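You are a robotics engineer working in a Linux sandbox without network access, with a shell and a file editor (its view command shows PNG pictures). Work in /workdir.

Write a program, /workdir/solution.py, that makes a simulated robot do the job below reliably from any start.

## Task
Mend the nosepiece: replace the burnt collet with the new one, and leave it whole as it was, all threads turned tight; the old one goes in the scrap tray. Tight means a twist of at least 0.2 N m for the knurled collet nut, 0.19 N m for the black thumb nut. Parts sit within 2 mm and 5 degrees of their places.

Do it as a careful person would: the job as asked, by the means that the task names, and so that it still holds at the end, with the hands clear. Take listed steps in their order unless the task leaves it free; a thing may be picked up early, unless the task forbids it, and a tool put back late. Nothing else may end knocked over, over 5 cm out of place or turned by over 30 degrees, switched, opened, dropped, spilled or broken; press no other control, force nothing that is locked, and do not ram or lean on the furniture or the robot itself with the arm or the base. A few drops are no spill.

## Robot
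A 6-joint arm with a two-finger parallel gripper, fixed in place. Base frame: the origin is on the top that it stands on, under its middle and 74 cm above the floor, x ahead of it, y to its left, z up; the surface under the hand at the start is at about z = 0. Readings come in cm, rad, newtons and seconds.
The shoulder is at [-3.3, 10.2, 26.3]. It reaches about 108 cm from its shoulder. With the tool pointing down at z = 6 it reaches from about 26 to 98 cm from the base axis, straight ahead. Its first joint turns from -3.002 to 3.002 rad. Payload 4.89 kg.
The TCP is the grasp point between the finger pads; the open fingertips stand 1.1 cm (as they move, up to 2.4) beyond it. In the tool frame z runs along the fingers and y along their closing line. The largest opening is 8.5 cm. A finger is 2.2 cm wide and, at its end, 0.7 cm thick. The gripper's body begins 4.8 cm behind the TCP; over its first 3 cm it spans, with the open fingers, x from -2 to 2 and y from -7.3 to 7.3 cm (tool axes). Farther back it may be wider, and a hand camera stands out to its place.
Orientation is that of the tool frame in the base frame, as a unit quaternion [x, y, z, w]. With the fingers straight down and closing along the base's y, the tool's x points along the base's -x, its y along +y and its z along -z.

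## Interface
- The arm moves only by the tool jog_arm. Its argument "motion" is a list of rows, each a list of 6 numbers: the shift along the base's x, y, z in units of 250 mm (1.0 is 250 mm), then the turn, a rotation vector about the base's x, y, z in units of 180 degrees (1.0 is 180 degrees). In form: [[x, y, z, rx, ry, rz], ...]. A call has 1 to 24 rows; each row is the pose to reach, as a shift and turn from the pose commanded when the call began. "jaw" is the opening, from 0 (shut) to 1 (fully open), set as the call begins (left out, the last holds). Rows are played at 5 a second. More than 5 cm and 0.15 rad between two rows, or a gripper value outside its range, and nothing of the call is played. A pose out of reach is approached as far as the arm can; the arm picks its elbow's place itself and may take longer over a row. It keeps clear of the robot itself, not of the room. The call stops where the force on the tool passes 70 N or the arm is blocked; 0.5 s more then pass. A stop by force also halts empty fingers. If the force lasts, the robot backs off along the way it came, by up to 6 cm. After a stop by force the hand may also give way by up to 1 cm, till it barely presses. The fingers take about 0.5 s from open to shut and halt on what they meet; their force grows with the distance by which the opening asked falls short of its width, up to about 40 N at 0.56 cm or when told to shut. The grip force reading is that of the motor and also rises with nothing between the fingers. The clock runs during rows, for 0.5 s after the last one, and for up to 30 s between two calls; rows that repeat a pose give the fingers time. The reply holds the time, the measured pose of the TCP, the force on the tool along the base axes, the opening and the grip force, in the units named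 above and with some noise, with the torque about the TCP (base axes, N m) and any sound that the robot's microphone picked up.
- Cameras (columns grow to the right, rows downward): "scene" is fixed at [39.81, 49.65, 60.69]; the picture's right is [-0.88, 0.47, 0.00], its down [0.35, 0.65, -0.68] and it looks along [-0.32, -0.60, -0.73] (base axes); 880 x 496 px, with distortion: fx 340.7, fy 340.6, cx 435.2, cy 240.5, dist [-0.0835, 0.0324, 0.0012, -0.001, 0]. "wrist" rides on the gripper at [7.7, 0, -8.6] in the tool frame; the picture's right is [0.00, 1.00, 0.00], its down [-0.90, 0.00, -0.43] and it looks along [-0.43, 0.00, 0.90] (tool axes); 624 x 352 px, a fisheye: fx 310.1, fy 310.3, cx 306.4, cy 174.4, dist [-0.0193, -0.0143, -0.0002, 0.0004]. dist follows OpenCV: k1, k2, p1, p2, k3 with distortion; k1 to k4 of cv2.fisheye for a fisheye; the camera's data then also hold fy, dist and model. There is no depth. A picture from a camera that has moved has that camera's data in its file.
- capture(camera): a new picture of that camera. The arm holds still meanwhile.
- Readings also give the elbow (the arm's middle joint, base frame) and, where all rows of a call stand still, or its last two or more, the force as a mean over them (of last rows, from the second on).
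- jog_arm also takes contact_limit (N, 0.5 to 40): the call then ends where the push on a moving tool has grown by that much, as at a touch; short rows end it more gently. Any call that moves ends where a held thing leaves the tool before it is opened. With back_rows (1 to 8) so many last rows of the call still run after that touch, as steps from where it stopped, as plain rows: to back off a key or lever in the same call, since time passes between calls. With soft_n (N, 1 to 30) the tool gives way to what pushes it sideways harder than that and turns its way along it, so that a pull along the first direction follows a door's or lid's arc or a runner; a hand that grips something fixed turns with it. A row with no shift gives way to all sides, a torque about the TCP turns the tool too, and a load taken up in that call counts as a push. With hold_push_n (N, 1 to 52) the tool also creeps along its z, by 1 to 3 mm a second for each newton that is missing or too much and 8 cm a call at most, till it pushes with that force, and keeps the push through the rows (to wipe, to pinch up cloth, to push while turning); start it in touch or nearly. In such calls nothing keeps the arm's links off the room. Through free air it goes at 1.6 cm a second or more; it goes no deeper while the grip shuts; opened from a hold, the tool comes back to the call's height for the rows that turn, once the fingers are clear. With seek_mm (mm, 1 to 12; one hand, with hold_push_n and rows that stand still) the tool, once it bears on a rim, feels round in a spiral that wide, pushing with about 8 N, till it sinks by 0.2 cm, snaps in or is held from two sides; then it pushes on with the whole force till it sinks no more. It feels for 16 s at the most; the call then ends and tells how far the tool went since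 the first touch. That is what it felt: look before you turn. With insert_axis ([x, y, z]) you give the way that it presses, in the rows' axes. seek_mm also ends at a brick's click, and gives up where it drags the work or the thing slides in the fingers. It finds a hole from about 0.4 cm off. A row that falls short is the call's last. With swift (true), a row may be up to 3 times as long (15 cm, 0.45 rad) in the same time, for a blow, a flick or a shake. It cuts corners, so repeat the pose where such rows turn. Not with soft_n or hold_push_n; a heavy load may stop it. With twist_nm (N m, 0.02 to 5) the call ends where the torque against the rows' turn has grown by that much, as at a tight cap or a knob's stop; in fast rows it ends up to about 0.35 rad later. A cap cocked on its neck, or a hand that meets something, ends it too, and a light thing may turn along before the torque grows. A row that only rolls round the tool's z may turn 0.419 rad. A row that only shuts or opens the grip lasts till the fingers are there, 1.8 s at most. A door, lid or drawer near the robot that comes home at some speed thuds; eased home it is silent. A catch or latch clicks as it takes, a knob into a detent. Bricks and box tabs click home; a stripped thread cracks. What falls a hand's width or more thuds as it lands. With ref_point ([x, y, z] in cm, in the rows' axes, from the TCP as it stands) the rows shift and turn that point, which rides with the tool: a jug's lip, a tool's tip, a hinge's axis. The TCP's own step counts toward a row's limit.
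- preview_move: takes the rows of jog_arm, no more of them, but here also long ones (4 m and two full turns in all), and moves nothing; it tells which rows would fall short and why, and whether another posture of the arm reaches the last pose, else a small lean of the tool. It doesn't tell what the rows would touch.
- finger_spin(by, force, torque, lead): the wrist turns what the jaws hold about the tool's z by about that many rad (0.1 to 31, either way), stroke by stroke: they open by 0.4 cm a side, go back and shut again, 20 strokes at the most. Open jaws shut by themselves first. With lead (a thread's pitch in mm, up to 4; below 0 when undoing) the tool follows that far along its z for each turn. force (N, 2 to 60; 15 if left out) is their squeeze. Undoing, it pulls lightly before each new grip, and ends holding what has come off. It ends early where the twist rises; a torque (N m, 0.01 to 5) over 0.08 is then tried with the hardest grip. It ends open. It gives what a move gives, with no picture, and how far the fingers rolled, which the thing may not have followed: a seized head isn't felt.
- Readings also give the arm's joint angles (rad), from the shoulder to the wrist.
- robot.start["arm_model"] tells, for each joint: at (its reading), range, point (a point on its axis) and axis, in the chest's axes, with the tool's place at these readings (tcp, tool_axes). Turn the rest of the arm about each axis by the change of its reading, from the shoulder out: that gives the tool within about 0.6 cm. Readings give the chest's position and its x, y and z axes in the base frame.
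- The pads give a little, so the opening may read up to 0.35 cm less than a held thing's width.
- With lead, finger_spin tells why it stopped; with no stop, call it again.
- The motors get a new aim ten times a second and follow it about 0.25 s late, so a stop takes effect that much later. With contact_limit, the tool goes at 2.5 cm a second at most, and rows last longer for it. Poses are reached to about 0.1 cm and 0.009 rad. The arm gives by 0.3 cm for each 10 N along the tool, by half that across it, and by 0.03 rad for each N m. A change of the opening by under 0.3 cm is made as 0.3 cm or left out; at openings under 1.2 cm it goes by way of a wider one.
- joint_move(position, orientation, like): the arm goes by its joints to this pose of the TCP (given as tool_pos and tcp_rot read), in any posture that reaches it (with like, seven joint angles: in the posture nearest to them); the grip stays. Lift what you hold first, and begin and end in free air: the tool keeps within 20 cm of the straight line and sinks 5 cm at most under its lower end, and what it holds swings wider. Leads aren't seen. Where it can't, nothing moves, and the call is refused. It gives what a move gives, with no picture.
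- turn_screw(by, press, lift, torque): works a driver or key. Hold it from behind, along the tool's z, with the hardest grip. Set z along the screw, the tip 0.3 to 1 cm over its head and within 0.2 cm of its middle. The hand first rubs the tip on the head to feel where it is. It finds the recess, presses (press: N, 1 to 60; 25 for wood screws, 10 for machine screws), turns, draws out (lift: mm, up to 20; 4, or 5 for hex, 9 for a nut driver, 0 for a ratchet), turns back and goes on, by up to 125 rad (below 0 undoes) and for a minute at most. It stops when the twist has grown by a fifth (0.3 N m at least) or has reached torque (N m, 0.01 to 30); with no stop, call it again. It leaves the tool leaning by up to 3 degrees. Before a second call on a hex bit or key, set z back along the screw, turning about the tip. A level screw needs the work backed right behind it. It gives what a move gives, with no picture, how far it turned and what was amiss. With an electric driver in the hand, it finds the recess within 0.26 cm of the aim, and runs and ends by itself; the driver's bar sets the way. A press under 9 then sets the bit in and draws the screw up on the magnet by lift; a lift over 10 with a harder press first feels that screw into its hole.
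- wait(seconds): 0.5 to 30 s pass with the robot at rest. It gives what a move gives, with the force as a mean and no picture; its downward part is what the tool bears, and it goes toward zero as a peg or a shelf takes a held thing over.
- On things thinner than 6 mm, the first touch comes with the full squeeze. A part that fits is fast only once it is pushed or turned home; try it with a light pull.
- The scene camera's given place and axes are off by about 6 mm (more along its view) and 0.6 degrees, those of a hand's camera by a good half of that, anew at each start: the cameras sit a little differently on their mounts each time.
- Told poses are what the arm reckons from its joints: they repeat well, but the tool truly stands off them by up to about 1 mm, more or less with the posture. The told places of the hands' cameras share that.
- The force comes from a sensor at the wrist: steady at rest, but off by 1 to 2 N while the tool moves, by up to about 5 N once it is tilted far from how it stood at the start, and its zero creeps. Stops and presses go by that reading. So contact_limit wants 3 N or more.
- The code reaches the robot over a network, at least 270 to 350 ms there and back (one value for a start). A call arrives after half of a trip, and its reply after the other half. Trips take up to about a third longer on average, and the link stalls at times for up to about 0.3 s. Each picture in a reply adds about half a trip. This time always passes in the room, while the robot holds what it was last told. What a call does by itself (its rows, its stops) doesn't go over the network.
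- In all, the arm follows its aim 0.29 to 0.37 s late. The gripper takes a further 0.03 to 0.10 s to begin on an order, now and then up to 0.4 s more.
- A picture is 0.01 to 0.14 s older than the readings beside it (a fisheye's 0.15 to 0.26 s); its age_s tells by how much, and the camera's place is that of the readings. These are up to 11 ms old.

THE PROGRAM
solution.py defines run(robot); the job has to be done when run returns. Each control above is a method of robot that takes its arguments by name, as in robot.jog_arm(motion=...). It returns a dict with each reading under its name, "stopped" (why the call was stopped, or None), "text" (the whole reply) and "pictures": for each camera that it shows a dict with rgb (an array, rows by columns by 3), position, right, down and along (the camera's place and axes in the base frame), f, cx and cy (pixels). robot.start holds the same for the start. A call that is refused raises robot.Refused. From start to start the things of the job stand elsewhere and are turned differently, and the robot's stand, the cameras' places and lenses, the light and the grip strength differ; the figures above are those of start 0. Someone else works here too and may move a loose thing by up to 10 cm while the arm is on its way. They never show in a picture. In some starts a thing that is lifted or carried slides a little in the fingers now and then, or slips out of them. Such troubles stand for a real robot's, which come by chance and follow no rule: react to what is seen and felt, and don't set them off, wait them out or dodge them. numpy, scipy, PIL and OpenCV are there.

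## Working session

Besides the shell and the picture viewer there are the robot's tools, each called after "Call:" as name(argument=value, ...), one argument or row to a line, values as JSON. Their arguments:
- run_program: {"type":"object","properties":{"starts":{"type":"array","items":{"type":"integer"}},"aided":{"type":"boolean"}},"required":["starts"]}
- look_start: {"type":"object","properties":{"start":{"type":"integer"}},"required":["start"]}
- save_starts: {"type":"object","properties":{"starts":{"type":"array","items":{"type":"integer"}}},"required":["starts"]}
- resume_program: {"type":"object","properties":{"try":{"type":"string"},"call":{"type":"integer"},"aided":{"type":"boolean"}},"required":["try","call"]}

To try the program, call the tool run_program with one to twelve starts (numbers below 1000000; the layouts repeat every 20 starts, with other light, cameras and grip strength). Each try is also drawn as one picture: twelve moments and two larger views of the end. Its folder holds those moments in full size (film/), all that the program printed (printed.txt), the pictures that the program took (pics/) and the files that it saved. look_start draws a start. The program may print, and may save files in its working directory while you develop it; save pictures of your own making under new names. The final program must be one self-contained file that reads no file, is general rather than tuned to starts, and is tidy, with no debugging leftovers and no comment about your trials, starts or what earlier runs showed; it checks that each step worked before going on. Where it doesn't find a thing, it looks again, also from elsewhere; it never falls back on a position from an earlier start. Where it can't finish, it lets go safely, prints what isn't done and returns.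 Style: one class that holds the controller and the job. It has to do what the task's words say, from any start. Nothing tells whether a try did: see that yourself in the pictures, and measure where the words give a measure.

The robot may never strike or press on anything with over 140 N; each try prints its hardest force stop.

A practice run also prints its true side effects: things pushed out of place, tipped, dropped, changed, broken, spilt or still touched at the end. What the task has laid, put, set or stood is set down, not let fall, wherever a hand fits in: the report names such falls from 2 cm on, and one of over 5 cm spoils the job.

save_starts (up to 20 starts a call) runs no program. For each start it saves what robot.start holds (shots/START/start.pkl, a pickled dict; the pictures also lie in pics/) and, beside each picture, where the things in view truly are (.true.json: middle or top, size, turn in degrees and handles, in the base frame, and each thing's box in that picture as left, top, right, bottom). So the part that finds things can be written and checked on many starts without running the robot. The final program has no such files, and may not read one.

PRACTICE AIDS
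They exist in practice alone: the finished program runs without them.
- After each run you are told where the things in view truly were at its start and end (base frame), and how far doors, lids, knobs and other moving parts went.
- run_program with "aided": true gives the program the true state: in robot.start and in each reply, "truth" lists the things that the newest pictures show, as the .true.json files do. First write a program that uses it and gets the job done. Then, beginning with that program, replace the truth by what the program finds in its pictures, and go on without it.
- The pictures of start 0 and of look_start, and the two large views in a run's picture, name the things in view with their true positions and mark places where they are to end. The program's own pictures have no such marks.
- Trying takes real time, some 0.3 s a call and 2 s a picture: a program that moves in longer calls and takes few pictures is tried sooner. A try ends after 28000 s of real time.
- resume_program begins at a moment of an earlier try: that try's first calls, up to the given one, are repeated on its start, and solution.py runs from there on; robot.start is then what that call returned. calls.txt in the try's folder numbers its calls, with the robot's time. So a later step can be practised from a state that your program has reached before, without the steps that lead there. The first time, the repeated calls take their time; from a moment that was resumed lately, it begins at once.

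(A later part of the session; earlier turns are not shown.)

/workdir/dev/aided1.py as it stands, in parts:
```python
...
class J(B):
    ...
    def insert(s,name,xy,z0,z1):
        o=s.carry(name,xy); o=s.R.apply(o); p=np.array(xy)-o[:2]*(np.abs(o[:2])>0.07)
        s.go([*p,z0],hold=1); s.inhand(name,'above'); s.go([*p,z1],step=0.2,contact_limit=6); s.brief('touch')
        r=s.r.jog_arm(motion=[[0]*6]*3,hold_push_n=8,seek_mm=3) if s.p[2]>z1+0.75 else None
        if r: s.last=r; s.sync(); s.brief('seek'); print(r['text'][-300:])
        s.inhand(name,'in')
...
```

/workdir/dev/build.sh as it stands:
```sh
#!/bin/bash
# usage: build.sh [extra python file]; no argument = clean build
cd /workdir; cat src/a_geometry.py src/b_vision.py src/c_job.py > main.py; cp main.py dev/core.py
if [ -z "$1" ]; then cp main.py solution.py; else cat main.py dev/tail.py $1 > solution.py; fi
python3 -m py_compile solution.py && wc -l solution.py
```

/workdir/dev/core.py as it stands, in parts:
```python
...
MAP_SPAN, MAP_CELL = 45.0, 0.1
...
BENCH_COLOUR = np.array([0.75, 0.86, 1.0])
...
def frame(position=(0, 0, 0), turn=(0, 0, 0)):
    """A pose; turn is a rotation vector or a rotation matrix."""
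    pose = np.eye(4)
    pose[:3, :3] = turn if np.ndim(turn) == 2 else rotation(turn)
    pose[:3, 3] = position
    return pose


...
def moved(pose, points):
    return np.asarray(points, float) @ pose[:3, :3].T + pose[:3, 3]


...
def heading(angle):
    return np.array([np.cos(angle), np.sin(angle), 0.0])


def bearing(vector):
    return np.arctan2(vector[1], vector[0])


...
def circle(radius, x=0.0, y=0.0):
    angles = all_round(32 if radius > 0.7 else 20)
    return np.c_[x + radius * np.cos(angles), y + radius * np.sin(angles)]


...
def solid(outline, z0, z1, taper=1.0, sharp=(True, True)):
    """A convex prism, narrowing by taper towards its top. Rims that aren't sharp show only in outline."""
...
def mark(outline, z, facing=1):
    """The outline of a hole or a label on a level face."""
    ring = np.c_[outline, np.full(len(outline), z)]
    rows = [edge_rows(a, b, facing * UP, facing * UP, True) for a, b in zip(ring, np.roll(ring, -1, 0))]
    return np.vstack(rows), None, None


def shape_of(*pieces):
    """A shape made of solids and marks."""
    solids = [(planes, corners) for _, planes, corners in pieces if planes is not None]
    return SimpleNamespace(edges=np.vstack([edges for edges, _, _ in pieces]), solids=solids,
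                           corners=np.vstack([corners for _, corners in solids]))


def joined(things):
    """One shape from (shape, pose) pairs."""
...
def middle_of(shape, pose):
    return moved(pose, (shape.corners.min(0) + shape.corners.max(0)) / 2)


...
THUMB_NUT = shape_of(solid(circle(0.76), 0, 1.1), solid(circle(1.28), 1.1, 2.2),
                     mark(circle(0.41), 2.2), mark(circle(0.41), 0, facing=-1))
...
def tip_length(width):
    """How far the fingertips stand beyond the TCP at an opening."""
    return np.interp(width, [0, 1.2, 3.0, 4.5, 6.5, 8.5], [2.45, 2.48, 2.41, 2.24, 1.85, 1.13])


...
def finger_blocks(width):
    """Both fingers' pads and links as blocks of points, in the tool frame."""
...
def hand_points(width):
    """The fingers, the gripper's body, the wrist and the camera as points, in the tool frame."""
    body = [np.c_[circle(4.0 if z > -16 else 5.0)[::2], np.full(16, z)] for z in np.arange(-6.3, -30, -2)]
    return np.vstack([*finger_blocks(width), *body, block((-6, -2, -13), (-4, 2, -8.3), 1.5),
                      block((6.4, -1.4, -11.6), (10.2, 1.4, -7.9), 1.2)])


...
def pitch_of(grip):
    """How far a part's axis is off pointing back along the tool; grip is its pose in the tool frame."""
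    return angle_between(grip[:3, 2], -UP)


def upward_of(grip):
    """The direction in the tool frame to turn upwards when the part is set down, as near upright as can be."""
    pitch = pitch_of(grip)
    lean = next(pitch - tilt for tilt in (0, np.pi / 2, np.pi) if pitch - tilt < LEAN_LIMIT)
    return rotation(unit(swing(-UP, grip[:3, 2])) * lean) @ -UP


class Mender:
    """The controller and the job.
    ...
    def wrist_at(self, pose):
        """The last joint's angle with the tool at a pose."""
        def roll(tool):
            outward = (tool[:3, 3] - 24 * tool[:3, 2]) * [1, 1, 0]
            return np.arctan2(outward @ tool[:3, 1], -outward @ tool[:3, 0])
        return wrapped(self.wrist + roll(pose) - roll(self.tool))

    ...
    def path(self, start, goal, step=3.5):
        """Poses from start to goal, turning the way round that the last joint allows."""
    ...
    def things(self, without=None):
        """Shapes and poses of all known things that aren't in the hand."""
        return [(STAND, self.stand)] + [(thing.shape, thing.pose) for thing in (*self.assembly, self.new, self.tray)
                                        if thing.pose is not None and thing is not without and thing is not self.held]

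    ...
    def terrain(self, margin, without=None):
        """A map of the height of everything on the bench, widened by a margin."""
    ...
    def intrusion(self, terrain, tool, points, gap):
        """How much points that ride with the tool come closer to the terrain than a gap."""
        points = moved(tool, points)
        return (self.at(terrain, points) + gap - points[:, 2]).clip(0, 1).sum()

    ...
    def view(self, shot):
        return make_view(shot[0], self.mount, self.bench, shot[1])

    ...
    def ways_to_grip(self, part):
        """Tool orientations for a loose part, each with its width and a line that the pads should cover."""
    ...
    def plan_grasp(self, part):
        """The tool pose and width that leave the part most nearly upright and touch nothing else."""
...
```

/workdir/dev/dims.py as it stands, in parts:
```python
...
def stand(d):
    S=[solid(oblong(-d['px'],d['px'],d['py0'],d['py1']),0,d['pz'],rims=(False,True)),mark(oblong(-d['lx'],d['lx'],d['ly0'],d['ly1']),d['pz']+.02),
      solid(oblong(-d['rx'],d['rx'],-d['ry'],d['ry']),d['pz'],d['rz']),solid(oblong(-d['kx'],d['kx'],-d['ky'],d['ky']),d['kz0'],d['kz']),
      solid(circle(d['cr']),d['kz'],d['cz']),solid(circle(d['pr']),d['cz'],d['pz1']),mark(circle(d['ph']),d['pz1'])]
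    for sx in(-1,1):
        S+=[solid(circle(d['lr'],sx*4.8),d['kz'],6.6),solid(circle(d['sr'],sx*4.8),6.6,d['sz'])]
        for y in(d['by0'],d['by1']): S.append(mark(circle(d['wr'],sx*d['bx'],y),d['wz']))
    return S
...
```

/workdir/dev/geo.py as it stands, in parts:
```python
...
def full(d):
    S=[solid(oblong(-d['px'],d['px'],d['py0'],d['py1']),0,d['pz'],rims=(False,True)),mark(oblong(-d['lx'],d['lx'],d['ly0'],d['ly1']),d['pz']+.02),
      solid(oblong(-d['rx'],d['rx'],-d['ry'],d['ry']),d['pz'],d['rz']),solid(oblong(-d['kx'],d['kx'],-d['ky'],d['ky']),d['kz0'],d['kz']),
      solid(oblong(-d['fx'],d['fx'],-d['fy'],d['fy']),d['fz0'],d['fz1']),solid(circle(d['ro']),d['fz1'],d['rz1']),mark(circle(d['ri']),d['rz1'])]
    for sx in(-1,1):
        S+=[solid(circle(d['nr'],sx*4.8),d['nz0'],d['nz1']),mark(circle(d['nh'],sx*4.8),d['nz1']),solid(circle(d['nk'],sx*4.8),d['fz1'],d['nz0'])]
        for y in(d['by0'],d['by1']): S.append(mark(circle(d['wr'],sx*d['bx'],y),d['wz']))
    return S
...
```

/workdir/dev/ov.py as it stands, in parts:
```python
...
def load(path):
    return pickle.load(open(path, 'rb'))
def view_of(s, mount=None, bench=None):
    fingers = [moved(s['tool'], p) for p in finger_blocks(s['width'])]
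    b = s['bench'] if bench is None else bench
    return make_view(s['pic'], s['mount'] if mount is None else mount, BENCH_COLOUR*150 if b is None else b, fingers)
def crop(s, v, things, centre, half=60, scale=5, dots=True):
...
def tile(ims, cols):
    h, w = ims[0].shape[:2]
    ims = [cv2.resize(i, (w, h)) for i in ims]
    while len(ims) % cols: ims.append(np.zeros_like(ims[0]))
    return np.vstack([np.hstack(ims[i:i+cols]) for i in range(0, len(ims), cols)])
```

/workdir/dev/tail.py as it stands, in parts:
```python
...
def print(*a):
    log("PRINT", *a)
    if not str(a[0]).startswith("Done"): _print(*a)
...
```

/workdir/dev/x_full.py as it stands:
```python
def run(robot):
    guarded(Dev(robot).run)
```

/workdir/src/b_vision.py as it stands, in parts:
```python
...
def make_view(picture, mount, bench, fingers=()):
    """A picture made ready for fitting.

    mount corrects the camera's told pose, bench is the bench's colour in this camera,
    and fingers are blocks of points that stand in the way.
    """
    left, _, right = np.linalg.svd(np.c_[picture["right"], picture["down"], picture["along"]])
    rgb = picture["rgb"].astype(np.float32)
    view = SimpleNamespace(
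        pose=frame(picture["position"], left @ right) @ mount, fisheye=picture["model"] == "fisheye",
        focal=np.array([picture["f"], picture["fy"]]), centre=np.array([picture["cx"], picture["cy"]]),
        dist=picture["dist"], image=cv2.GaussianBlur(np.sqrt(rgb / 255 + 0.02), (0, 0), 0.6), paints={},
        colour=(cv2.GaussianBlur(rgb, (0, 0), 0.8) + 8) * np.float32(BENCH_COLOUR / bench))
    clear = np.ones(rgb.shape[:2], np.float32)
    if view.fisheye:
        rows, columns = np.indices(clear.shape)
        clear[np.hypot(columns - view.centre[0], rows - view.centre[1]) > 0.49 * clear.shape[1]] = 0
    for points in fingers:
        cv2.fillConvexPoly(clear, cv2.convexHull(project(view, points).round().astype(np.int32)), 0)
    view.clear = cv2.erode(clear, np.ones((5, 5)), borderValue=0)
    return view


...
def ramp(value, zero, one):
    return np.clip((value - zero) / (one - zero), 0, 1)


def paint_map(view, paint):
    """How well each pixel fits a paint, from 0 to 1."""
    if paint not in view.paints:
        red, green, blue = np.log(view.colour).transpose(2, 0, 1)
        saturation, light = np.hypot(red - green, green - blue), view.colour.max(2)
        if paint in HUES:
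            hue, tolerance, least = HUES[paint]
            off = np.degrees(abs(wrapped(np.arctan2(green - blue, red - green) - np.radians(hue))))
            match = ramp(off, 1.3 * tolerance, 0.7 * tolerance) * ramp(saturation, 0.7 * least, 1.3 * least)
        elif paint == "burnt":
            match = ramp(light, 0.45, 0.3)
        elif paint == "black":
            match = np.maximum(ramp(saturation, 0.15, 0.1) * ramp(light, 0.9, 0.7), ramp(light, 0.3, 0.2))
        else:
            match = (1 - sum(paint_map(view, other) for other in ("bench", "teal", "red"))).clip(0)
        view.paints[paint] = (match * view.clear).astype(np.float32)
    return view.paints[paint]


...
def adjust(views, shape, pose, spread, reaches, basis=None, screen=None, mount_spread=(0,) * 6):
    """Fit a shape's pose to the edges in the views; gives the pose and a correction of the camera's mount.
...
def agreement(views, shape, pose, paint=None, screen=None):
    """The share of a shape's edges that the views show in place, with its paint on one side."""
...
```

View /workdir/viz/g.png

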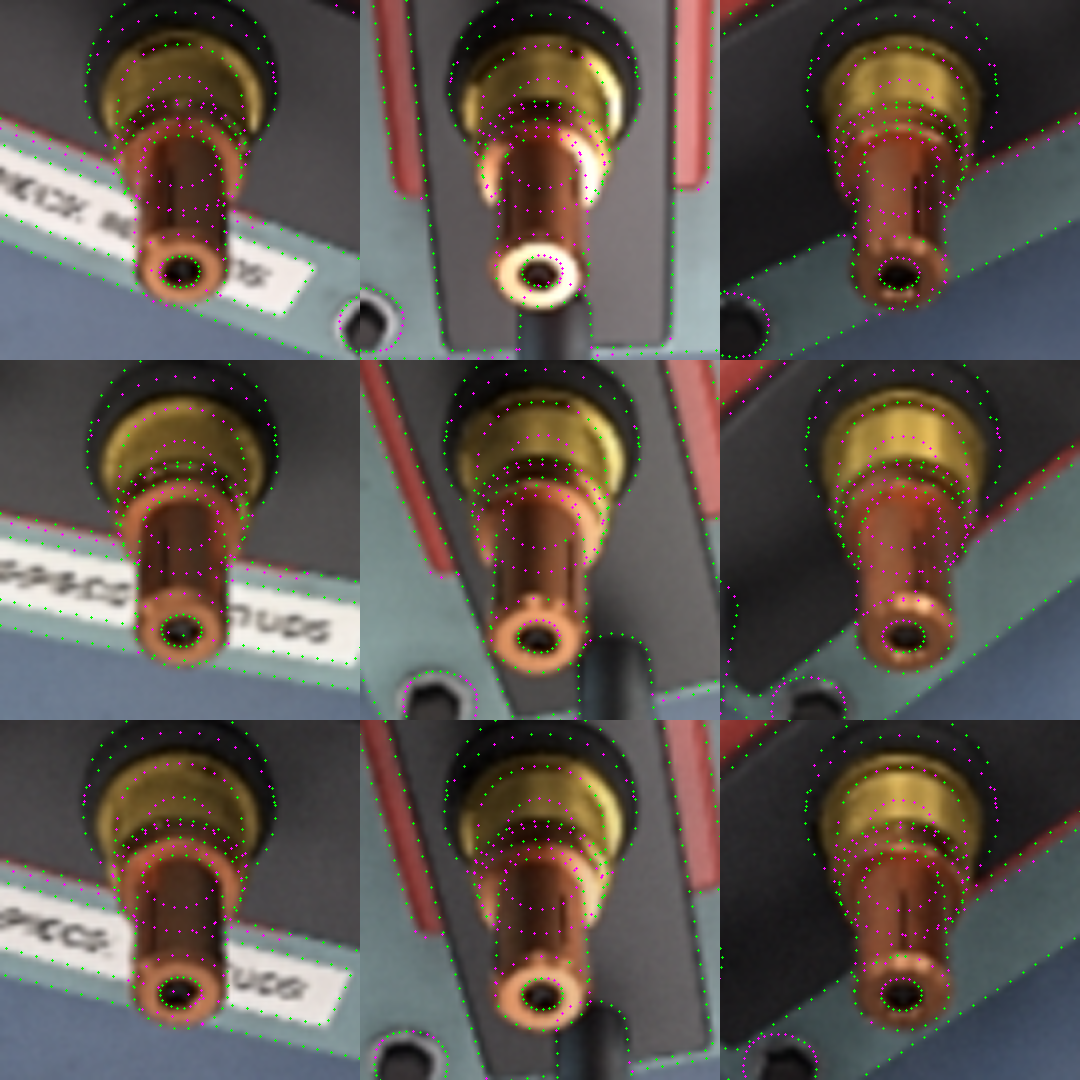

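```bash
cd /workdir && grep -v "free?" runs/014_start2/log.txt | cut -c1-170 | sed -n '9,50p'; echo; grep -B6 -A2 STOP runs/014_start4/log.txt | cut -c1-170 | head -30
```

```text
t   47 s009 survey 35s stand [80.01 -4.95 -0.  ] yaw -0.12 [80.0, -5.0, 7.6] mount [ 0.04 -0.14  0.53] [-0.26  0.17 -0.05]
t   47 s009 == park left thumb nut calls 12
t   62 s009   settle left [ 0.05 -0.01 -0.01] 0.006
t   70 s009   settle left [ 0.06 -0.03  0.01] 0.006
PRINT Trying again: the left thumb nut slipped out of the fingers.
t  188 s012   identify left thumb nut 0.27 at [ -9.24 -11.73   0.84] tilt 24 err [-0.25  0.03 -0.33] true tilt 65 n25 0.7s
t  205 s015   identify left thumb nut 0.56 at [ -8.98 -11.66   1.15] tilt 67 err [ 0.01  0.11 -0.03] true tilt 65 n12 0.6s
t  205 s015   identify left thumb nut 0.29 at [15.34 14.45  2.86] tilt 49 err [10.59 14.46 -5.77] true tilt 0 n12 0.4s
t  205 s015   identify left thumb nut 0.21 at [-16.93  16.86   2.4 ] tilt 56 err [-21.67  16.94  -6.2 ] true tilt 0 n12 0.4s
t  205 s015   identify left thumb nut 0.23 at [-5.54 15.87  2.13] tilt 48 err [-10.29  15.93  -6.49] true tilt 0 n12 0.4s
t  222 s018   identify left thumb nut 0.58 at [ -8.97 -11.67   1.19] tilt 66 err [0.02 0.1  0.01] true tilt 65 n25 0.7s
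t  222 s018   plan left thumb nut w 2.6 z 3.11 slant 0 pitch 66 [-1.51  0.    2.34] q6 -0.34 intr 0.00 0.1s
t  233 s019   still left thumb nut True at [ -8.97 -11.67   1.19] tilt 66 err [0.02 0.1  0.01] true tilt 65
t  237 s020   still left thumb nut True at [ -8.97 -11.67   1.19] tilt 66 err [0.02 0.1  0.01] true tilt 65
t  246 s021   grip left thumb nut [-1.5   0.    2.38] 66.1 -> (array([-1.68,  0.  ,  2.6 ]), '64.5') at [ -9.36 -11.58   8.15] tilt 88 err [ 0.04  0.39 -0.03] true tilt 8
t  252 s021   felt 4 z 2.86 base 1.23 [0.8, 0.4, 0.1] stopped in row 9: the force on the tool changed by as much a
t  254 s021   release left thumb nut at [ -9.39 -11.82   1.21] tilt 90
t  271 s024   identify left thumb nut 0.48 at [ -9.52 -12.08   1.29] tilt 90 err [0.07 0.09 0.01] true tilt 90 n25 0.7s
t  271 s024   plan left thumb nut w 2.6 z 2.60 slant 45 pitch 45 [ 1.17 -0.    2.99] q6 0.99 intr 0.00 0.1s
t  284 s025   still left thumb nut True at [ -9.52 -12.08   1.29] tilt 90 err [0.07 0.09 0.01] true tilt 90
t  293 s025   settle left [ 0.05 -0.04 -0.  ] 0.002
t  293 s026   still left thumb nut True at [ -9.52 -12.08   1.29] tilt 90 err [0.07 0.09 0.01] true tilt 90
PRINT Trying again: the left thumb nut slipped out of the fingers.
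t  318 s029   identify left thumb nut 0.00 at [ -9.38 -12.92   1.23] tilt 16 err [-14.2  -12.85  -7.34] true tilt 0 n1 0.0s
t  334 s032   identify left thumb nut 0.60 at [-34.66  -1.46   0.93] tilt 180 err [-0.15  0.16 -0.13] true tilt 180 n12 0.4s
t  334 s032   identify left thumb nut 0.23 at [-17.01  16.93   2.09] tilt 47 err [17.54 18.51  0.99] true tilt 180 n12 0.4s
t  334 s032   identify left thumb nut 0.32 at [-25.09  19.24   0.94] tilt 49 err [ 9.46 20.84 -0.15] true tilt 180 n12 0.4s
t  334 s032   identify left thumb nut 0.25 at [16.84 15.34  1.37] tilt 124 err [12.09 15.35 -7.27] true tilt 0 n12 0.4s
t  353 s035   identify left thumb nut 0.65 at [-34.53  -1.6    1.08] tilt 180 err [-0.01  0.02  0.03] true tilt 180 n25 0.7s
t  353 s035   plan left thumb nut w 2.6 z 2.55 slant 0 pitch 180 [-0.    0.    0.33] q6 -0.75 intr 0.00 0.5s
t  368 s035   settle left [-0.02  0.07 -0.05] 0.005
t  368 s036   still left thumb nut True at [-34.53  -1.6    1.08] tilt 180 err [-0.01  0.02  0.03] true tilt 180
t  377 s036   settle left [-0.01 -0.06  0.06] 0.006
t  377 s037   still left thumb nut True at [-34.53  -1.6    1.08] tilt 180 err [-0.01  0.02  0.03] true tilt 180
t  385 s038   grip left thumb nut [0.01 0.   0.26] 179.7 -> (array([ 0.04, -0.  ,  0.28]), '176.6') at [ -9.38 -11.83   8.11] tilt 177 err [0.01 0.05 0.03] true tilt 180
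t  392 s038   felt 4 z 2.54 base 2.26 [0.8, -0.1, -0.1] stopped in row 9: the force on the tool changed by as much a
t  393 s038   release left thumb nut at [ -9.41 -11.83   1.14] tilt 180
t  412 s041   identify left thumb nut 0.64 at [ -9.48 -11.79   1.12] tilt 180 err [0.01 0.08 0.05] true tilt 180 n25 0.9s
t  412 s041   plan left thumb nut w 2.6 z 2.57 slant 0 pitch 180 [-0.    0.    0.33] q6 0.07 intr 0.00 0.5s
t  426 s042   still left thumb nut True at [ -9.48 -11.79   1.12] tilt 180 err [0.01 0.08 0.05] true tilt 180
t  435 s043   still left thumb nut True at [ -9.48 -11.79   1.12] tilt 180 err [0.01 0.08 0.05] true tilt 180
t  441 s044   grip left thumb nut [-0.03  0.    0.32] 179.6 -> same at [ -9.48 -11.87   8.14] tilt 180 err [0.02 0.01 0.07] true tilt 180

t 1040 s113   identify new collet 0.05 at [ 6.48 14.44  1.74] tilt 96 err [ -6.47 -14.39  -3.85] true tilt 0 n12 0.3s
t 1060 s116   identify new collet 0.03 at [-6.91  1.56  0.17] tilt 58 err [ 6.89 -1.5  -5.43] true tilt 0 n1 0.0s
t 1076 s119   identify new collet 0.37 at [-7.24 35.88  1.92] tilt 27 err [  7.27 -35.81  -3.7 ] true tilt 0 n12 0.4s
t 1076 s119   identify new collet 0.17 at [-6.8  32.49  1.99] tilt 166 err [  6.83 -32.42  -3.62] true tilt 0 n12 0.4s
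t 1076 s119   identify new collet 0.16 at [-7.48 27.48  0.71] tilt 93 err [  7.5  -27.41  -4.91] true tilt 0 n12 0.4s
t 1076 s119   identify new collet 0.15 at [-27.51  11.57   1.45] tilt 98 err [ 27.51 -11.47  -4.19] true tilt 0 n12 0.4s
t 1094 s121   STOP stopped in row 19: the arm was blocked; the commanded pose is now the measured one [ 82.1  -42.64  26.03]
PRINT Trying again: the arm was stopped: stopped in row 19: the arm was blocked; the commanded pose is now the measured one.
t 1098 s121   STOP stopped in row 2: the arm was blocked; the commanded pose is now the measured one [ 82.16 -42.67  26.54]
PRINT Trying again: the arm was stopped: stopped in row 2: the arm was blocked; the commanded pose is now the measured one.
t 1113 s124   identify new collet 0.27 at [-29.41  20.39   3.21] tilt 55 err [ 29.42 -20.29  -2.44] true tilt 0 n12 0.3s
```

```bash
cd /workdir && grep -v "free?" runs/014_start2/log.txt | grep -v still | cut -c1-150 | sed -n '43,75p'; cat > /tmp/t.py <<'EOF'
import sys; sys.path.insert(0,'/workdir/dev')
from ov import *
ims=[]
for n in (20,21,26):
    s=load(f'runs/014_start2/s{n:03d}.pkl'); v=view_of(s)
    pose=s['tool']@s['grip'] if s['held'] else s['poses']['left thumb nut']
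    print([t for t in s['truth'] if 'thumb' in t['name']])
    ims.append(crop(s,v,[(THUMB_NUT,pose)],middle_of(THUMB_NUT,pose),60,4))
cv2.imwrite('viz/g.png',tile(ims,3))
EOF
python3 /tmp/t.py
```

```text
t  447 s044   felt 4 z 2.54 base 2.22 [0.3, 0.3, 0.1] stopped in row 10: the force on the tool changed by as much 
t  449 s044   release left thumb nut at [ -9.43 -11.83   1.09] tilt 180
t  468 s047   identify left thumb nut 0.65 at [ -9.43 -11.84   1.1 ] tilt 180 err [0.06 0.03 0.03] true tilt 180 n25 1.5s
t  468 s047   plan left thumb nut w 2.6 z 2.55 slant 0 pitch 180 [0.   0.   0.33] q6 0.07 intr 0.00 1.2s
t  482 s047   settle left [ 0.03 -0.05  0.06] 0.003
t  491 s048   settle left [-0.08  0.04  0.03] 0.003
t  497 s050   grip left thumb nut [0.08 0.   0.29] 179.9 -> (array([0.14, 0.  , 0.25]), '177.0') at [ -9.39 -11.8    8.13] tilt 177 err [0.01 0.08 0.0
t  504 s050   felt 4 z 2.55 base 2.31 [0.2, -0.1, -0.4] stopped in row 9: the force on the tool changed by as much a
t  505 s050   release left thumb nut at [ -9.39 -11.84   1.18] tilt 180
t  524 s053   identify left thumb nut 0.66 at [ -9.42 -11.84   1.11] tilt 180 (no truth) n25 1.0s
t  524 s053   plan left thumb nut w 2.6 z 2.56 slant 0 pitch 180 [-0.    0.    0.33] q6 0.07 intr 0.00 0.7s
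t  545 s054   settle left [-0.06  0.04  0.01] 0.005
t  551 s056   grip left thumb nut [0.06 0.   0.32] 179.8 -> (array([0.16, 0.  , 0.28]), '176.5') at [ -9.44 -11.81   8.13] tilt 176 err [0.06 0.07 0.0
t  558 s056   felt 4 z 2.57 base 2.30 [0.8, 0.3, -1.1] stopped in row 9: the force on the tool changed by as much a
t  559 s056   release left thumb nut at [ -9.39 -11.77   1.18] tilt 180
t  578 s059   identify left thumb nut 0.63 at [ -9.4  -11.76   1.08] tilt 180 err [-0.01  0.01  0.  ] true tilt 180 n25 0.8s
t  578 s059   plan left thumb nut w 2.6 z 2.53 slant 0 pitch 180 [-0.    0.    0.33] q6 1.12 intr 0.00 0.7s
t  590 s059   settle left [ 0.   -0.05 -0.03] 0.003
t  599 s060   settle left [-0.07 -0.    0.02] 0.003
t  606 s062   grip left thumb nut [0.07 0.   0.31] 179.8 -> (array([0.05, 0.  , 0.27]), '176.7') at [ -9.37 -11.77   8.12] tilt 177 err [0.03 0.11 0.0
t  613 s062   felt 4 z 2.57 base 2.31 [0.5, 0.5, -0.3] stopped in row 9: the force on the tool changed by as much a
t  614 s062   release left thumb nut at [ -9.37 -11.74   1.18] tilt 180
t  634 s065   identify left thumb nut 0.63 at [ -9.48 -11.74   1.12] tilt 180 err [0.01 0.03 0.04] true tilt 180 n25 0.8s
t  634 s065   plan left thumb nut w 2.6 z 2.57 slant 0 pitch 180 [0.   0.   0.33] q6 0.07 intr 0.00 0.5s
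t  654 s066   settle left [-0.04 -0.06 -0.  ] 0.007
PRINT Trying again: the left thumb nut slipped out of the fingers.
t  678 s070   identify left thumb nut 0.63 at [-5.82 -7.68  1.07] tilt 0 err [ 0.08  0.08 -0.01] true tilt 0 n25 0.8s
t  678 s070   plan left thumb nut w 2.6 z 3.31 slant 0 pitch 0 [ 0.   -0.    3.33] q6 0.93 intr 0.00 1.3s
t  690 s070   settle left [-0.06 -0.02  0.02] 0.003
t  704 s073   grip left thumb nut [-0.01 -0.    3.34] 0.1 -> same at [ -9.37 -11.82   8.06] tilt 0 err [ 0.02  0.05 -0.01] true tilt 0
t  710 s073   felt 4 z 3.33 base -0.01 [0.3, 0.1, 0.5] stopped in row 10: the force on the tool changed by as much 
t  712 s073   release left thumb nut at [ -9.43 -11.84   1.06] tilt 0
PRINT Done: take the left thumb nut off.
[{'name': 'black thumb nut', 'centre': [71.0, -16.7, 1.2], 'size': [2.6, 2.6, 2.2], 'yaw': -40.0, 'tilt': 65, 'foot_top_z': [-0.7, 3.1]}, {'name': 'black thumb nut', 'centre': [84.8, -5.0, 8.6], 'size': [2.6, 2.6, 2.2], 'yaw': 0.0, 'tilt': 0, 'foot_top_z': [7.5, 9.7]}]
[{'name': 'black thumb nut', 'centre': [70.6, -16.9, 8.2], 'size': [2.6, 2.6, 2.2], 'yaw': 4.0, 'tilt': 89, 'foot_top_z': [6.6, 9.9]}, {'name': 'black thumb nut', 'centre': [84.8, -5.0, 8.6], 'size': [2.6, 2.6, 2.2], 'yaw': 0.0, 'tilt': 0, 'foot_top_z': [7.5, 9.7]}]
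[{'name': 'black thumb nut', 'centre': [70.4, -17.1, 1.3], 'size': [2.6, 2.6, 2.2], 'yaw': 1.0, 'tilt': 90, 'foot_top_z': [-0.2, 2.8]}, {'name': 'black thumb nut', 'centre': [84.8, -5.0, 8.6], 'size': [2.6, 2.6, 2.2], 'yaw': 0.0, 'tilt': 0, 'foot_top_z': [7.5, 9.7]}]
```

View /workdir/viz/g.png

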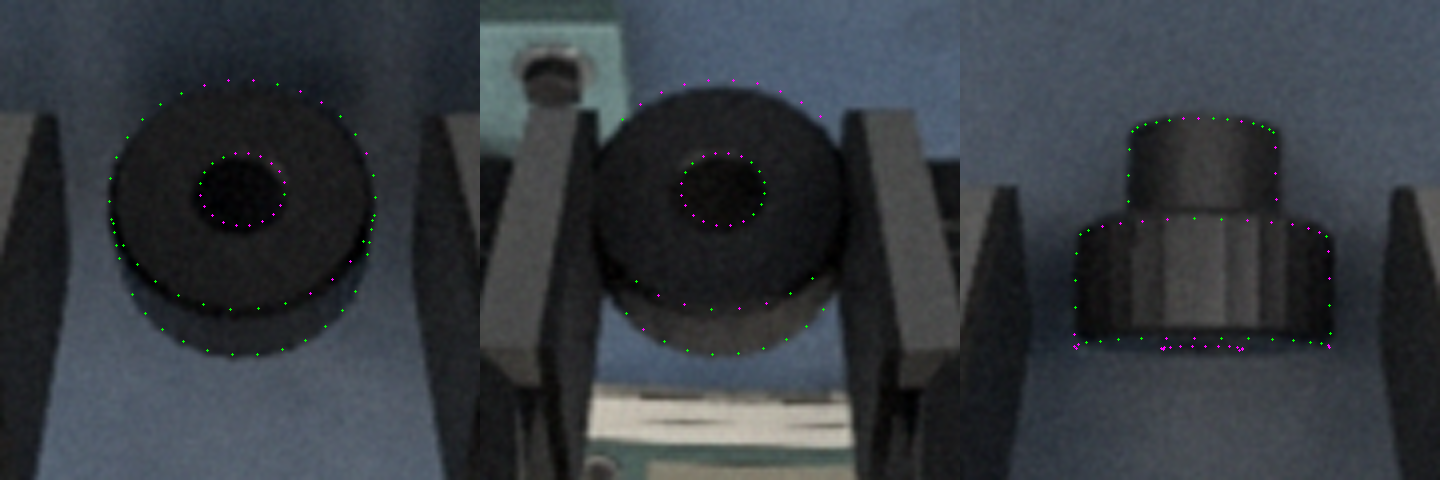

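```bash
cd /workdir && cat >> dev/ov.py <<'EOF'
class FakeRobot:
    Refused = type('Refused', (Exception,), {})
    def __init__(self, s):
        self.start = dict(tool_pos=s['tool'][:3, 3], tcp_rot=Rotation.from_matrix(s['tool'][:3, :3]).as_quat(), gripper_width=s['width'])
        self.start['joint angles'] = [0]*7
def mender_of(s):
    m = Mender(FakeRobot(s)); m.mount, m.bench, m.stand = s['mount'], s['bench'], s['stand']; m.map_centre = m.stand[:3, 3].copy()
    t = s['tool']; o = (t[:3, 3] - 24*t[:3, 2])*[1, 1, 0]
    m.state['joint angles'][-1] = s.get('wrist', np.arctan2(o@t[:3, 1], -o@t[:3, 0]))
    n = round(2*MAP_SPAN/MAP_CELL) + 1
    m.ground = np.zeros((n, n), np.float32); m.inland = np.full((n, n), 20, np.float32)
    m.by_name = {t.name: t for t in (*m.assembly, m.new, m.tray)}
    for k, p in s['poses'].items(): m.by_name[k].pose = p
    if s['held']: m.held, m.grip, m.held_width = m.by_name[s['held']], s['grip'], s['width']
    return m
EOF
cat > /tmp/t.py <<'EOF'
import sys; sys.path.insert(0,'/workdir/dev')
from ov import *
s=load('runs/014_start2/s042.pkl'); m=mender_of(s); part=m.thumb_nuts[0]
print(part.pose.round(2))
for turn,w,line in m.ways_to_grip(part):
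    if turn[2,2]>-0.9: print(turn[:,2].round(2), turn[:,0].round(2), round(m.wrist_at(frame(line.mean(0),turn)),2))
t,w=m.plan_grasp(part); print(t.round(2))
s=load('runs/014_start4/s121.pkl'); print(s['tool'].round(2))
ims=[load(f'runs/014_start4/s{n:03d}.pkl')['pic']['rgb'][...,::-1] for n in (120,121)]
cv2.imwrite('viz/g.png',np.vstack([np.hstack(ims),cv2.resize(cv2.imread(glob.glob('shots/4/pics/*scene.png')[0]),(1248,703))]))
EOF
python3 /tmp/t.py
```

```text
[[  1.     0.08  -0.    70.51]
 [  0.08  -1.    -0.   -16.72]
 [ -0.     0.    -1.     2.25]
 [  0.     0.     0.     1.  ]]
[ 0.35  0.61 -0.71] [0.35 0.61 0.71] 1.61
[ 0.35  0.61 -0.71] [-0.35 -0.61 -0.71] -1.53
[ 0.18  0.68 -0.71] [0.18 0.68 0.71] 1.43
[ 0.18  0.68 -0.71] [-0.18 -0.68 -0.71] -1.71
[-0.    0.71 -0.71] [0.   0.71 0.71] 1.24
[-0.    0.71 -0.71] [-0.   -0.71 -0.71] -1.9
[-0.18  0.68 -0.71] [-0.18  0.68  0.71] 1.05
[-0.18  0.68 -0.71] [ 0.18 -0.68 -0.71] -2.09
[-0.35  0.61 -0.71] [-0.35  0.61  0.71] 0.84
[-0.35  0.61 -0.71] [ 0.35 -0.61 -0.71] -2.3
[[ -0.87   0.5   -0.    70.51]
 [  0.5    0.87  -0.   -16.72]
 [  0.    -0.    -1.     2.57]
 [  0.     0.     0.     1.  ]]
[[ -0.8    0.59   0.    80.69]
 [  0.59   0.8   -0.   -39.56]
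 [ -0.    -0.    -1.    28.66]
 [  0.     0.     0.     1.  ]]
```

View /workdir/viz/g.png

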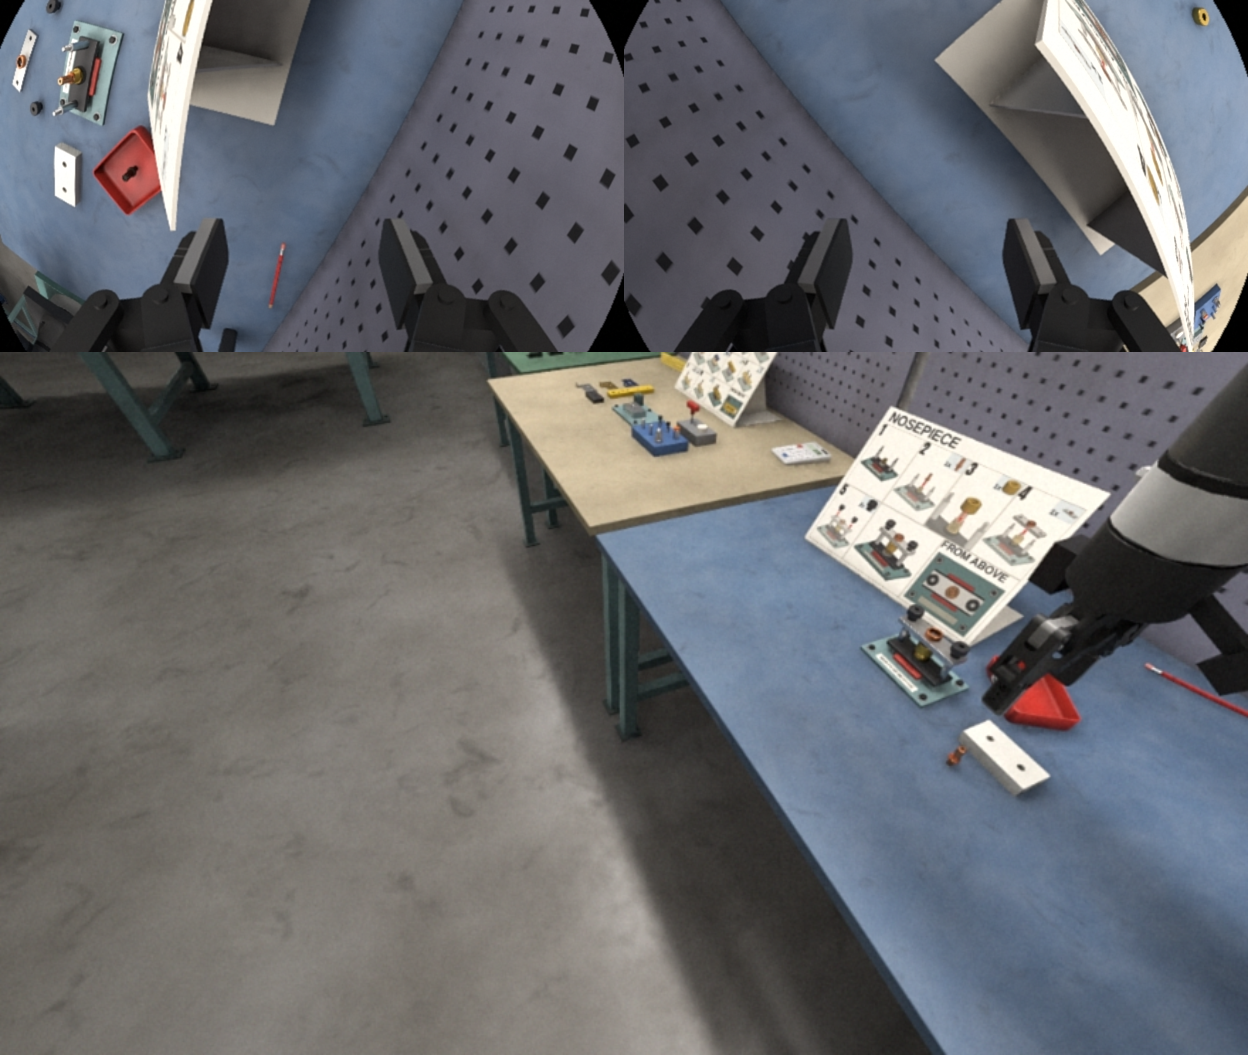

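```bash
cd /workdir && cat > /tmp/t.py <<'EOF'
import sys; sys.path.insert(0,'/workdir/dev')
from ov import *
s=load('runs/014_start2/s042.pkl'); m=mender_of(s); part=m.thumb_nuts[0]; self=m
tight=m.terrain(0.15,part); deepest=np.mean(part.band)-part.pinch
for turn,width,line in m.ways_to_grip(part):
    if turn[2,2]>-0.9 and abs(turn[0,2])<0.1:
            tip, pads = tip_length(width), np.vstack(finger_blocks(width)[::4])
            points = np.vstack([pads, hand_points(width + 1.1)])
            for short in np.arange(0, 1.5, 0.15):
                for aside in (0, -0.3, 0.3, -0.6, 0.6, -0.9, 0.9):
                    tool = frame(line.mean(0) + turn @ [aside, 0, deepest - short - tip], turn)
                    grip, under = inv(tool) @ part.pose, moved(inv(tool), line)
                    cover = np.mean((abs(under[:, 0]) < 1.05) & (under[:, 2] < tip - 0.08)) * norm(line[-1] - line[0])
                    upward = upward_of(grip)
                    low=moved(tool,points)[:,2].min()
                    if low>0 and cover>0.3: print(round(short,2),aside,round(cover,2),'low %.2f'%low,'set %.2f'%((pads @ upward).min()-(moved(grip, part.shape.corners) @ upward).min()), 'intr %.2f'%self.intrusion(tight, tool, points, 0.1), np.degrees(pitch_of(grip)).round())
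EOF
python3 /tmp/t.py
```

```text
0.3 0.9 0.73 low 0.03 set -0.56 intr 0.43 135.0
0.45 0.9 0.73 low 0.14 set -0.46 intr 0.00 135.0
0.6 0.6 0.81 low 0.03 set -0.14 intr 0.43 135.0
0.6 0.9 0.73 low 0.24 set -0.35 intr 0.00 135.0
0.75 0.6 0.66 low 0.14 set -0.03 intr 0.00 135.0
0.75 0.9 0.66 low 0.35 set -0.24 intr 0.00 135.0
0.9 0.3 0.44 low 0.03 set 0.29 intr 0.43 135.0
0.9 0.6 0.44 low 0.24 set 0.07 intr 0.00 135.0
0.9 0.9 0.44 low 0.45 set -0.14 intr 0.00 135.0
0.3 -0.9 0.73 low 0.03 set -0.56 intr 0.43 135.0
0.45 -0.9 0.73 low 0.14 set -0.46 intr 0.00 135.0
0.6 -0.6 0.81 low 0.03 set -0.14 intr 0.43 135.0
0.6 -0.9 0.73 low 0.24 set -0.35 intr 0.00 135.0
0.75 -0.6 0.66 low 0.14 set -0.03 intr 0.00 135.0
0.75 -0.9 0.66 low 0.35 set -0.24 intr 0.00 135.0
0.9 -0.3 0.44 low 0.03 set 0.29 intr 0.43 135.0
0.9 -0.6 0.44 low 0.24 set 0.07 intr 0.00 135.0
0.9 -0.9 0.44 low 0.45 set -0.14 intr 0.00 135.0
```

```bash
cd /workdir && python3 - <<'EOF'
import pickle, numpy as np
np.set_printoptions(precision=2,suppress=True,linewidth=200)
s=pickle.load(open('shots/0/start.pkl','rb'))
print(s.keys()); m=s['arm_model']
for k,v in m.items():
    if isinstance(v,list) and isinstance(v[0],dict):
        for j in v: print(j)
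    else: print(k,v)
print(s['joint angles'], s['elbow'], s['tool_pos'])
EOF
ls runs/014_start2 | head; ls runs/014_start2/film; grep -n "left the tool" runs/014_start2/calls.txt | head -3 | cut -c1-200; sed -n 100,104p runs/014_start2/calls.txt | cut -c1-200
```

```text
dict_keys(['stopped', 'text', 'clock', 'tool_pos', 'tcp_rot', 'contact_force', 'wrist_torque', 'gripper_width', 'grip_force', 'joint angles', 'elbow', 'chest position', 'chest axes', 'pictures', 'arm_model'])
at [0.74438, 0.03508, 0.0, 1.74062, 1.77832, 1.57062, 0.74281]
range [[-2.96706, 2.96706], [-1.65806, 1.95477], [0.0, 0.0], [0.03491, 2.86234], [-1.15192, 4.76475], [-2.96706, 2.96706], [-3.05433, 3.05433]]
point [[6.0, 0.0, 0.0], [-3.35, 10.15, 0.0], [-3.35, 10.15, 0.0], [6.62, 1.53, 42.48], [34.85, 27.53, 34.5], [26.25, 36.87, 34.5], [33.62, 43.67, 24.52]]
axis [[0.0, 0.0, 1.0], [-0.6776, 0.7355, 0.0], [0.0, 0.0, 0.0], [-0.6776, 0.7355, 0.0], [0.6776, -0.7355, 0.0], [-0.7355, -0.6776, -0.0026], [0.0018, 0.0019, -1.0]]
slides [False, False, False, False, False, False, False]
tcp [33.64, 43.69, 10.32]
tool_axes [[-1.0, -0.0017, -0.0018], [-0.0017, 1.0, 0.0018], [0.0018, 0.0019, -1.0]]
[0.745, 0.035, 0.0, 1.74, 1.778, 1.571, 0.744] [6.59, 1.5, 68.79] [33.65, 43.7, 36.61]
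calls.txt
film
film.png
ground.png
log.txt
pics
printed.txt
s001.pkl
s002.pkl
s003.pkl
00_0s.png
01_57s.png
02_97s.png
03_163s.png
04_230s.png
05_329s.png
06_458s.png
07_628s.png
08_817s.png
09_1009s.png
10_1181s.png
11_1338s.png
100 222.4 s jog_arm
101 222.7 s capture
102 225.1 s jog_arm
103 230.2 s jog_arm
104 231.4 s jog_arm
```

```bash
cd /workdir && cat > /tmp/t.py <<'EOF'
import sys; sys.path.insert(0,'/workdir/dev')
from ov import *
np.set_printoptions(precision=1,suppress=True)
last=None
for p in sorted(glob.glob('runs/014_start12/s*.pkl')):
    s=load(p); l=[t['centre'] for t in s['truth'] if t['name']=='leaflet']
    if l and l[0]!=last: print(p[-8:],l,moved(inv(s['stand']),s['tool'][:3,3]) if s['stand'] is not None else '',s['who'], 'prev', prev if last else ''); last=l[0]
    if s['stand'] is not None: prev=moved(inv(s['stand']),s['tool'][:3,3])
for i in range(20):
    s=pickle.load(open(f'shots/{i}/start.pkl','rb')); t=frame(s['tool_pos'],Rotation.from_quat(s['tcp_rot']).as_matrix())
    w=t[:3,3]-24.2*t[:3,2]; o=w-[6,0,26.3]; left=heading(bearing(o)+np.arccos(13.4/norm(o[:2]))); out=-np.cross(left,t[:3,2])
    print(i,s['chest position'],s['arm_model']['point'][0],s['tool_pos'],s['joint angles'][-1],round(np.arctan2(out@t[:3,1],-out@t[:3,0]),3),end=' | ' if i%2==0 else '\n')
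EOF
python3 /tmp/t.py; sed -n '/== put_on new/,$p' runs/014_start12/log.txt | grep -v "identify new collet 0.[012]" | cut -c1-150 | head -24
```

```text
s001.pkl [[-1.4, -98.0, 13.3]]  ['find_stand', 'survey', 'survey'] prev 
s037.pkl [[-5.2, -97.5, 13.3]] [-18.6  13.2   5.2] ['still_there', 'still_there', 'pick'] prev [-12.7   8.8  33.3]
0 [-0.01, -0.0, 26.3] [6.0, 0.0, 0.0] [33.65, 43.7, 36.61] 0.744 0.742 | 1 [0.01, -0.0, 26.29] [6.0, 0.0, 0.0] [11.53, -46.14, 30.83] -1.744 -1.742
2 [0.01, 0.01, 26.28] [6.0, 0.0, 0.0] [62.68, 4.35, 34.49] -0.161 -0.159 | 3 [-0.01, -0.01, 26.29] [6.0, 0.0, 0.0] [47.4, 27.87, 27.98] 0.321 0.321
4 [-0.0, 0.02, 26.31] [6.0, 0.0, 0.0] [52.16, 19.13, 29.35] 0.122 0.121 | 5 [-0.01, -0.0, 26.29] [6.0, 0.0, 0.0] [49.54, 25.86, 37.5] 0.267 0.268
6 [-0.02, 0.01, 26.29] [6.0, 0.0, 0.0] [48.15, -19.88, 30.75] -0.733 -0.732 | 7 [-0.01, -0.01, 26.29] [6.0, 0.0, 0.0] [38.56, 50.51, 27.92] 0.775 0.777
8 [-0.01, -0.01, 26.31] [6.0, 0.0, 0.0] [48.05, 6.93, 35.65] -0.161 -0.158 | 9 [-0.02, -0.01, 26.31] [6.0, 0.0, 0.0] [51.57, 4.21, 32.99] -0.206 -0.207
10 [0.01, -0.01, 26.29] [6.0, 0.0, 0.0] [47.47, 3.75, 31.96] -0.239 -0.237 | 11 [0.0, -0.0, 26.3] [6.0, 0.0, 0.0] [31.75, -35.22, 31.2] -1.251 -1.252
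12 [-0.01, 0.02, 26.32] [6.0, 0.0, 0.0] [9.5, -46.99, 35.22] -1.784 -1.783 | 13 [-0.02, -0.01, 26.29] [6.0, 0.0, 0.0] [59.93, -10.76, 33.43] -0.443 -0.443
14 [0.0, 0.0, 26.31] [6.0, 0.0, 0.0] [39.45, -38.72, 28.23] -1.124 -1.124 | 15 [0.0, -0.0, 26.29] [6.0, 0.0, 0.0] [40.94, 18.21, 34.27] 0.133 0.133
16 [-0.0, 0.01, 26.3] [6.0, 0.0, 0.0] [43.59, -25.3, 35.18] -0.892 -0.892 | 17 [0.0, 0.02, 26.31] [6.0, 0.0, 0.0] [20.49, -38.76, 36.83] -1.543 -1.543
18 [0.01, -0.01, 26.3] [6.0, 0.0, 0.0] [51.78, 31.66, 32.7] 0.361 0.362 | 19 [-0.0, -0.0, 26.3] [6.0, 0.0, 0.0] [35.87, 44.96, 27.47] 0.731 0.732
t  501 s017 == put_on new collet calls 224
t  520 s020   identify new collet 0.45 at [ -3.26 -11.65   2.05] tilt 0 err [ 0.01 -0.06  0.03] true tilt 0 n25 0.8s
t  520 s020   plan new collet w 1.2 z 4.71 slant 0 pitch 0 [0.   0.   4.68] q6 -0.11 intr 0.00 1.3s
t  534 s021   still new collet True at [ -3.26 -11.65   2.05] tilt 0 err [ 0.01 -0.06  0.03] true tilt 0
t  543 s021   settle left [ 0.09 -0.03  0.07] 0.007
t  543 s022   still new collet True at [ -3.26 -11.65   2.05] tilt 0 err [ 0.01 -0.06  0.03] true tilt 0
t  550 s023   grip new collet [-0.09  0.    4.61] 0.4 -> (array([ 0.11, -0.  ,  4.89]), '6.2') at [0.03 0.01 7.51] tilt 6 err [-0.05 -0.08 -0.3 ] true
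t  555 s023   felt 5 z 9.51 base 4.64 [-0.4, 0.2, 0.3] stopped in row 7: the force on the tool changed by as much a
t  556 s023   felt 8 z 9.46 base 4.59 [-0.2, 1.1, 0.0] stopped in row 4: the force on the tool changed by as much a
t  564 s023   settle left [0.01 0.04 0.04] 0.002
t  566 s023   felt 5 z 9.49 base 4.62 [-2.0, 1.3, 0.0] stopped in row 7: the force on the tool changed by as much a
t  568 s023   felt 8 z 9.40 base 4.53 [-1.3, 1.1, -0.9] stopped in row 4: the force on the tool changed by as much a
t  575 s023   settle left [ 0.07  0.03 -0.06] 0.007
t  578 s023   felt 5 z 8.76 base 3.89 [-0.8, -1.6, -0.9] stopped in row 11: the force on the tool changed by as much 
t  583 s023   release new collet at [ 0.07 -0.    5.91] tilt 0
t  619 s029   identify new collet 0.43 at [-32.4   24.47   3.02] tilt 41 err [-24.49 -32.41  -2.61] true tilt 0 n10 0.3s
t  632 s032   identify new collet 0.41 at [-28.24  20.47   2.85] tilt 21 err [-20.5  -28.26  -2.77] true tilt 0 n25 0.6s
PRINT Trying again: the new collet does not sit in its place.
t  642 s035   identify new collet 0.43 at [-28.37  20.45   2.72] tilt 21 err [-20.47 -28.38  -2.9 ] true tilt 0 n29 0.8s
t  642 s035   plan new collet w 1.2 z 5.21 slant 21 pitch 0 [-0.   -0.    4.68] q6 1.41 intr 1238.25 0.2s
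t  652 s035   settle left [ 10.51 -15.34  -3.55] 0.490
t  652 s036   still new collet True at [-28.37  20.45   2.72] tilt 21 err [-20.47 -28.38  -2.9 ] true tilt 0
t  672 s036   settle left [ 6.13 -9.61 -2.28] 0.296
t  672 s037   still new collet False at [-28.37  20.45   2.72] tilt 21 err [-20.47 -28.38  -2.9 ] true tilt 0
```

```bash
cd /workdir && python3 - <<'EOF'
p='src/b_vision.py'; s=open(p).read()
s=s.replace('''            match = ramp(off, 1.3 * tolerance, 0.7 * tolerance) * ramp(saturation, 0.7 * least, 1.3 * least)
''','''            match = ramp(off, 1.3 * tolerance, 0.7 * tolerance) * ramp(saturation, 0.7 * least, 1.3 * least)
            if paint in ("copper", "brass"):
                match = np.maximum(match, view.glare * cv2.dilate(match, np.ones((9, 9))))
''')
s=s.replace('''        colour=(cv2.GaussianBlur''','''        glare=ramp(rgb.max(2), 200, 235), colour=(cv2.GaussianBlur''')
s=s.replace('''* np.float32(BENCH_COLOUR / bench))''','''* np.float32(BENCH_COLOUR / bench))''')
open(p,'w').write(s)
EOF
dev/build.sh dev/x_full.py; cat > dev/sets.py <<'EOF'
"""groups of close views of loose parts with a truth-checked pose"""
import sys; sys.path.insert(0,'/workdir/dev')
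from ov import *
NAMES = {"left thumb nut": "black thumb nut", "right thumb nut": "black thumb nut", "foot": "aluminium foot", "collet nut": "knurled collet nut", "burnt collet": "burnt collet", "new collet": "new collet"}
def groups(pattern):
    for d in sorted(glob.glob(pattern)):
        S=[load(p) for p in sorted(glob.glob(d+'/s0*.pkl'))]
        for i in range(len(S)-3):
            if all('inspect' in s['who'] for s in S[i:i+3]) and 'inspect' not in S[i+3]['who']:
                for name,pose in S[i+3]['poses'].items():
                    if name in NAMES and S[i]['poses'][name] is None and pose is not None:
                        m=mender_of(S[i+2]); part=m.by_name[name]
                        c=[t for s in S[i:i+3] for t in s['truth'] if t['name']==NAMES[name] and norm(np.array(t['centre'])-middle_of(part.shape,pose))<0.4]
                        if c: yield dict(run=d,i=i,name=name,part=part,pose=pose,shots=S[i:i+3],views=[view_of(s) for s in S[i:i+3]],screen=joined(m.things(part)),truth=c[0])
EOF
cat > /tmp/t.py <<'EOF'
import sys; sys.path.insert(0,'/workdir/dev')
from sets import *
G=list(groups('runs/014_start*'))
def tune(name,make,x,steps,sel):
    D=[g for g in G if sel(g)]
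    def sc(x):
        sh=make(*x); out=[]
        for g in D:
            up=abs(g['pose'][2,2])>0.99
            p=adjust(g['views'],sh,g['pose'],(0.3,0.3,0.03,0,0,0) if up else (.3,.3,.05,.1,.1,.1),(2,),screen=g['screen'])[0]
            out.append(agreement(g['views'],sh,p,g['part'].paint,g['screen']))
        return np.array(out)
    best=sc(x); print(name,len(D),best.round(2)); best=best.mean()
    for it in range(2):
        for i in range(len(x)):
            for sg in (1,-1):
                while True:
                    y=list(x); y[i]+=sg*steps[i]; s=sc(y).mean()
                    if s>best+0.001: x,best=y,s
                    else: break
        steps=[s/2 for s in steps]; print(np.round(x,3),best.round(3),flush=True)
    print(sc(x).round(2))
def collet(rs,z1,rf,z2,rb,zc,tap,rh):
    return shape_of(solid(circle(rs),0,z1,sharp=(True,False)),solid(circle(rf),z1,z2,sharp=(False,True)),solid(circle(rb),z2,zc,sharp=(True,False)),solid(circle(rb),zc,4.0,taper=tap,sharp=(False,True)),mark(circle(rh),4.0))
tune('collet',collet,[0.48,1.4,0.83,1.75,0.58,3.9,0.9,0.25],[.03,.05,.03,.05,.02,.05,.04,.02],lambda g:'collet' in g['name'] and 'nut' not in g['name'])
def thumb(rh,z1,r,rb,rb2):
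    return shape_of(solid(circle(rh),0,z1),solid(circle(r),z1,2.2),mark(circle(rb),2.2),mark(circle(rb2),0,facing=-1))
tune('thumb',thumb,[0.76,1.1,1.28,0.41,0.41],[.02,.04,.02,.02,.02],lambda g:'thumb' in g['name'])
print([(g['name'],round(agreement(g['views'],g['part'].shape,g['pose'],g['part'].paint,g['screen']),2)) for g in G if g['name'] in('foot','collet nut')])
EOF
time python3 /tmp/t.py
```

```text
1290 solution.py
collet 5 [0.62 0.53 0.61 0.61 0.6 ]
[0.45 1.7  0.86 1.75 0.58 3.9  0.86 0.21] 0.688
[0.435 1.725 0.845 1.75  0.58  3.9   0.86  0.21 ] 0.695
[0.72 0.67 0.64 0.74 0.7 ]
thumb 8 [0.59 0.48 0.66 0.64 0.65 0.63 0.63 0.62]
[0.78 1.06 1.28 0.41 0.41] 0.621
[0.78 1.06 1.28 0.41 0.41] 0.621
[0.56 0.48 0.68 0.66 0.68 0.65 0.66 0.6 ]
[('foot', np.float64(0.76))]
real	0m10.717s
user	0m10.288s
sys	0m0.537s
```

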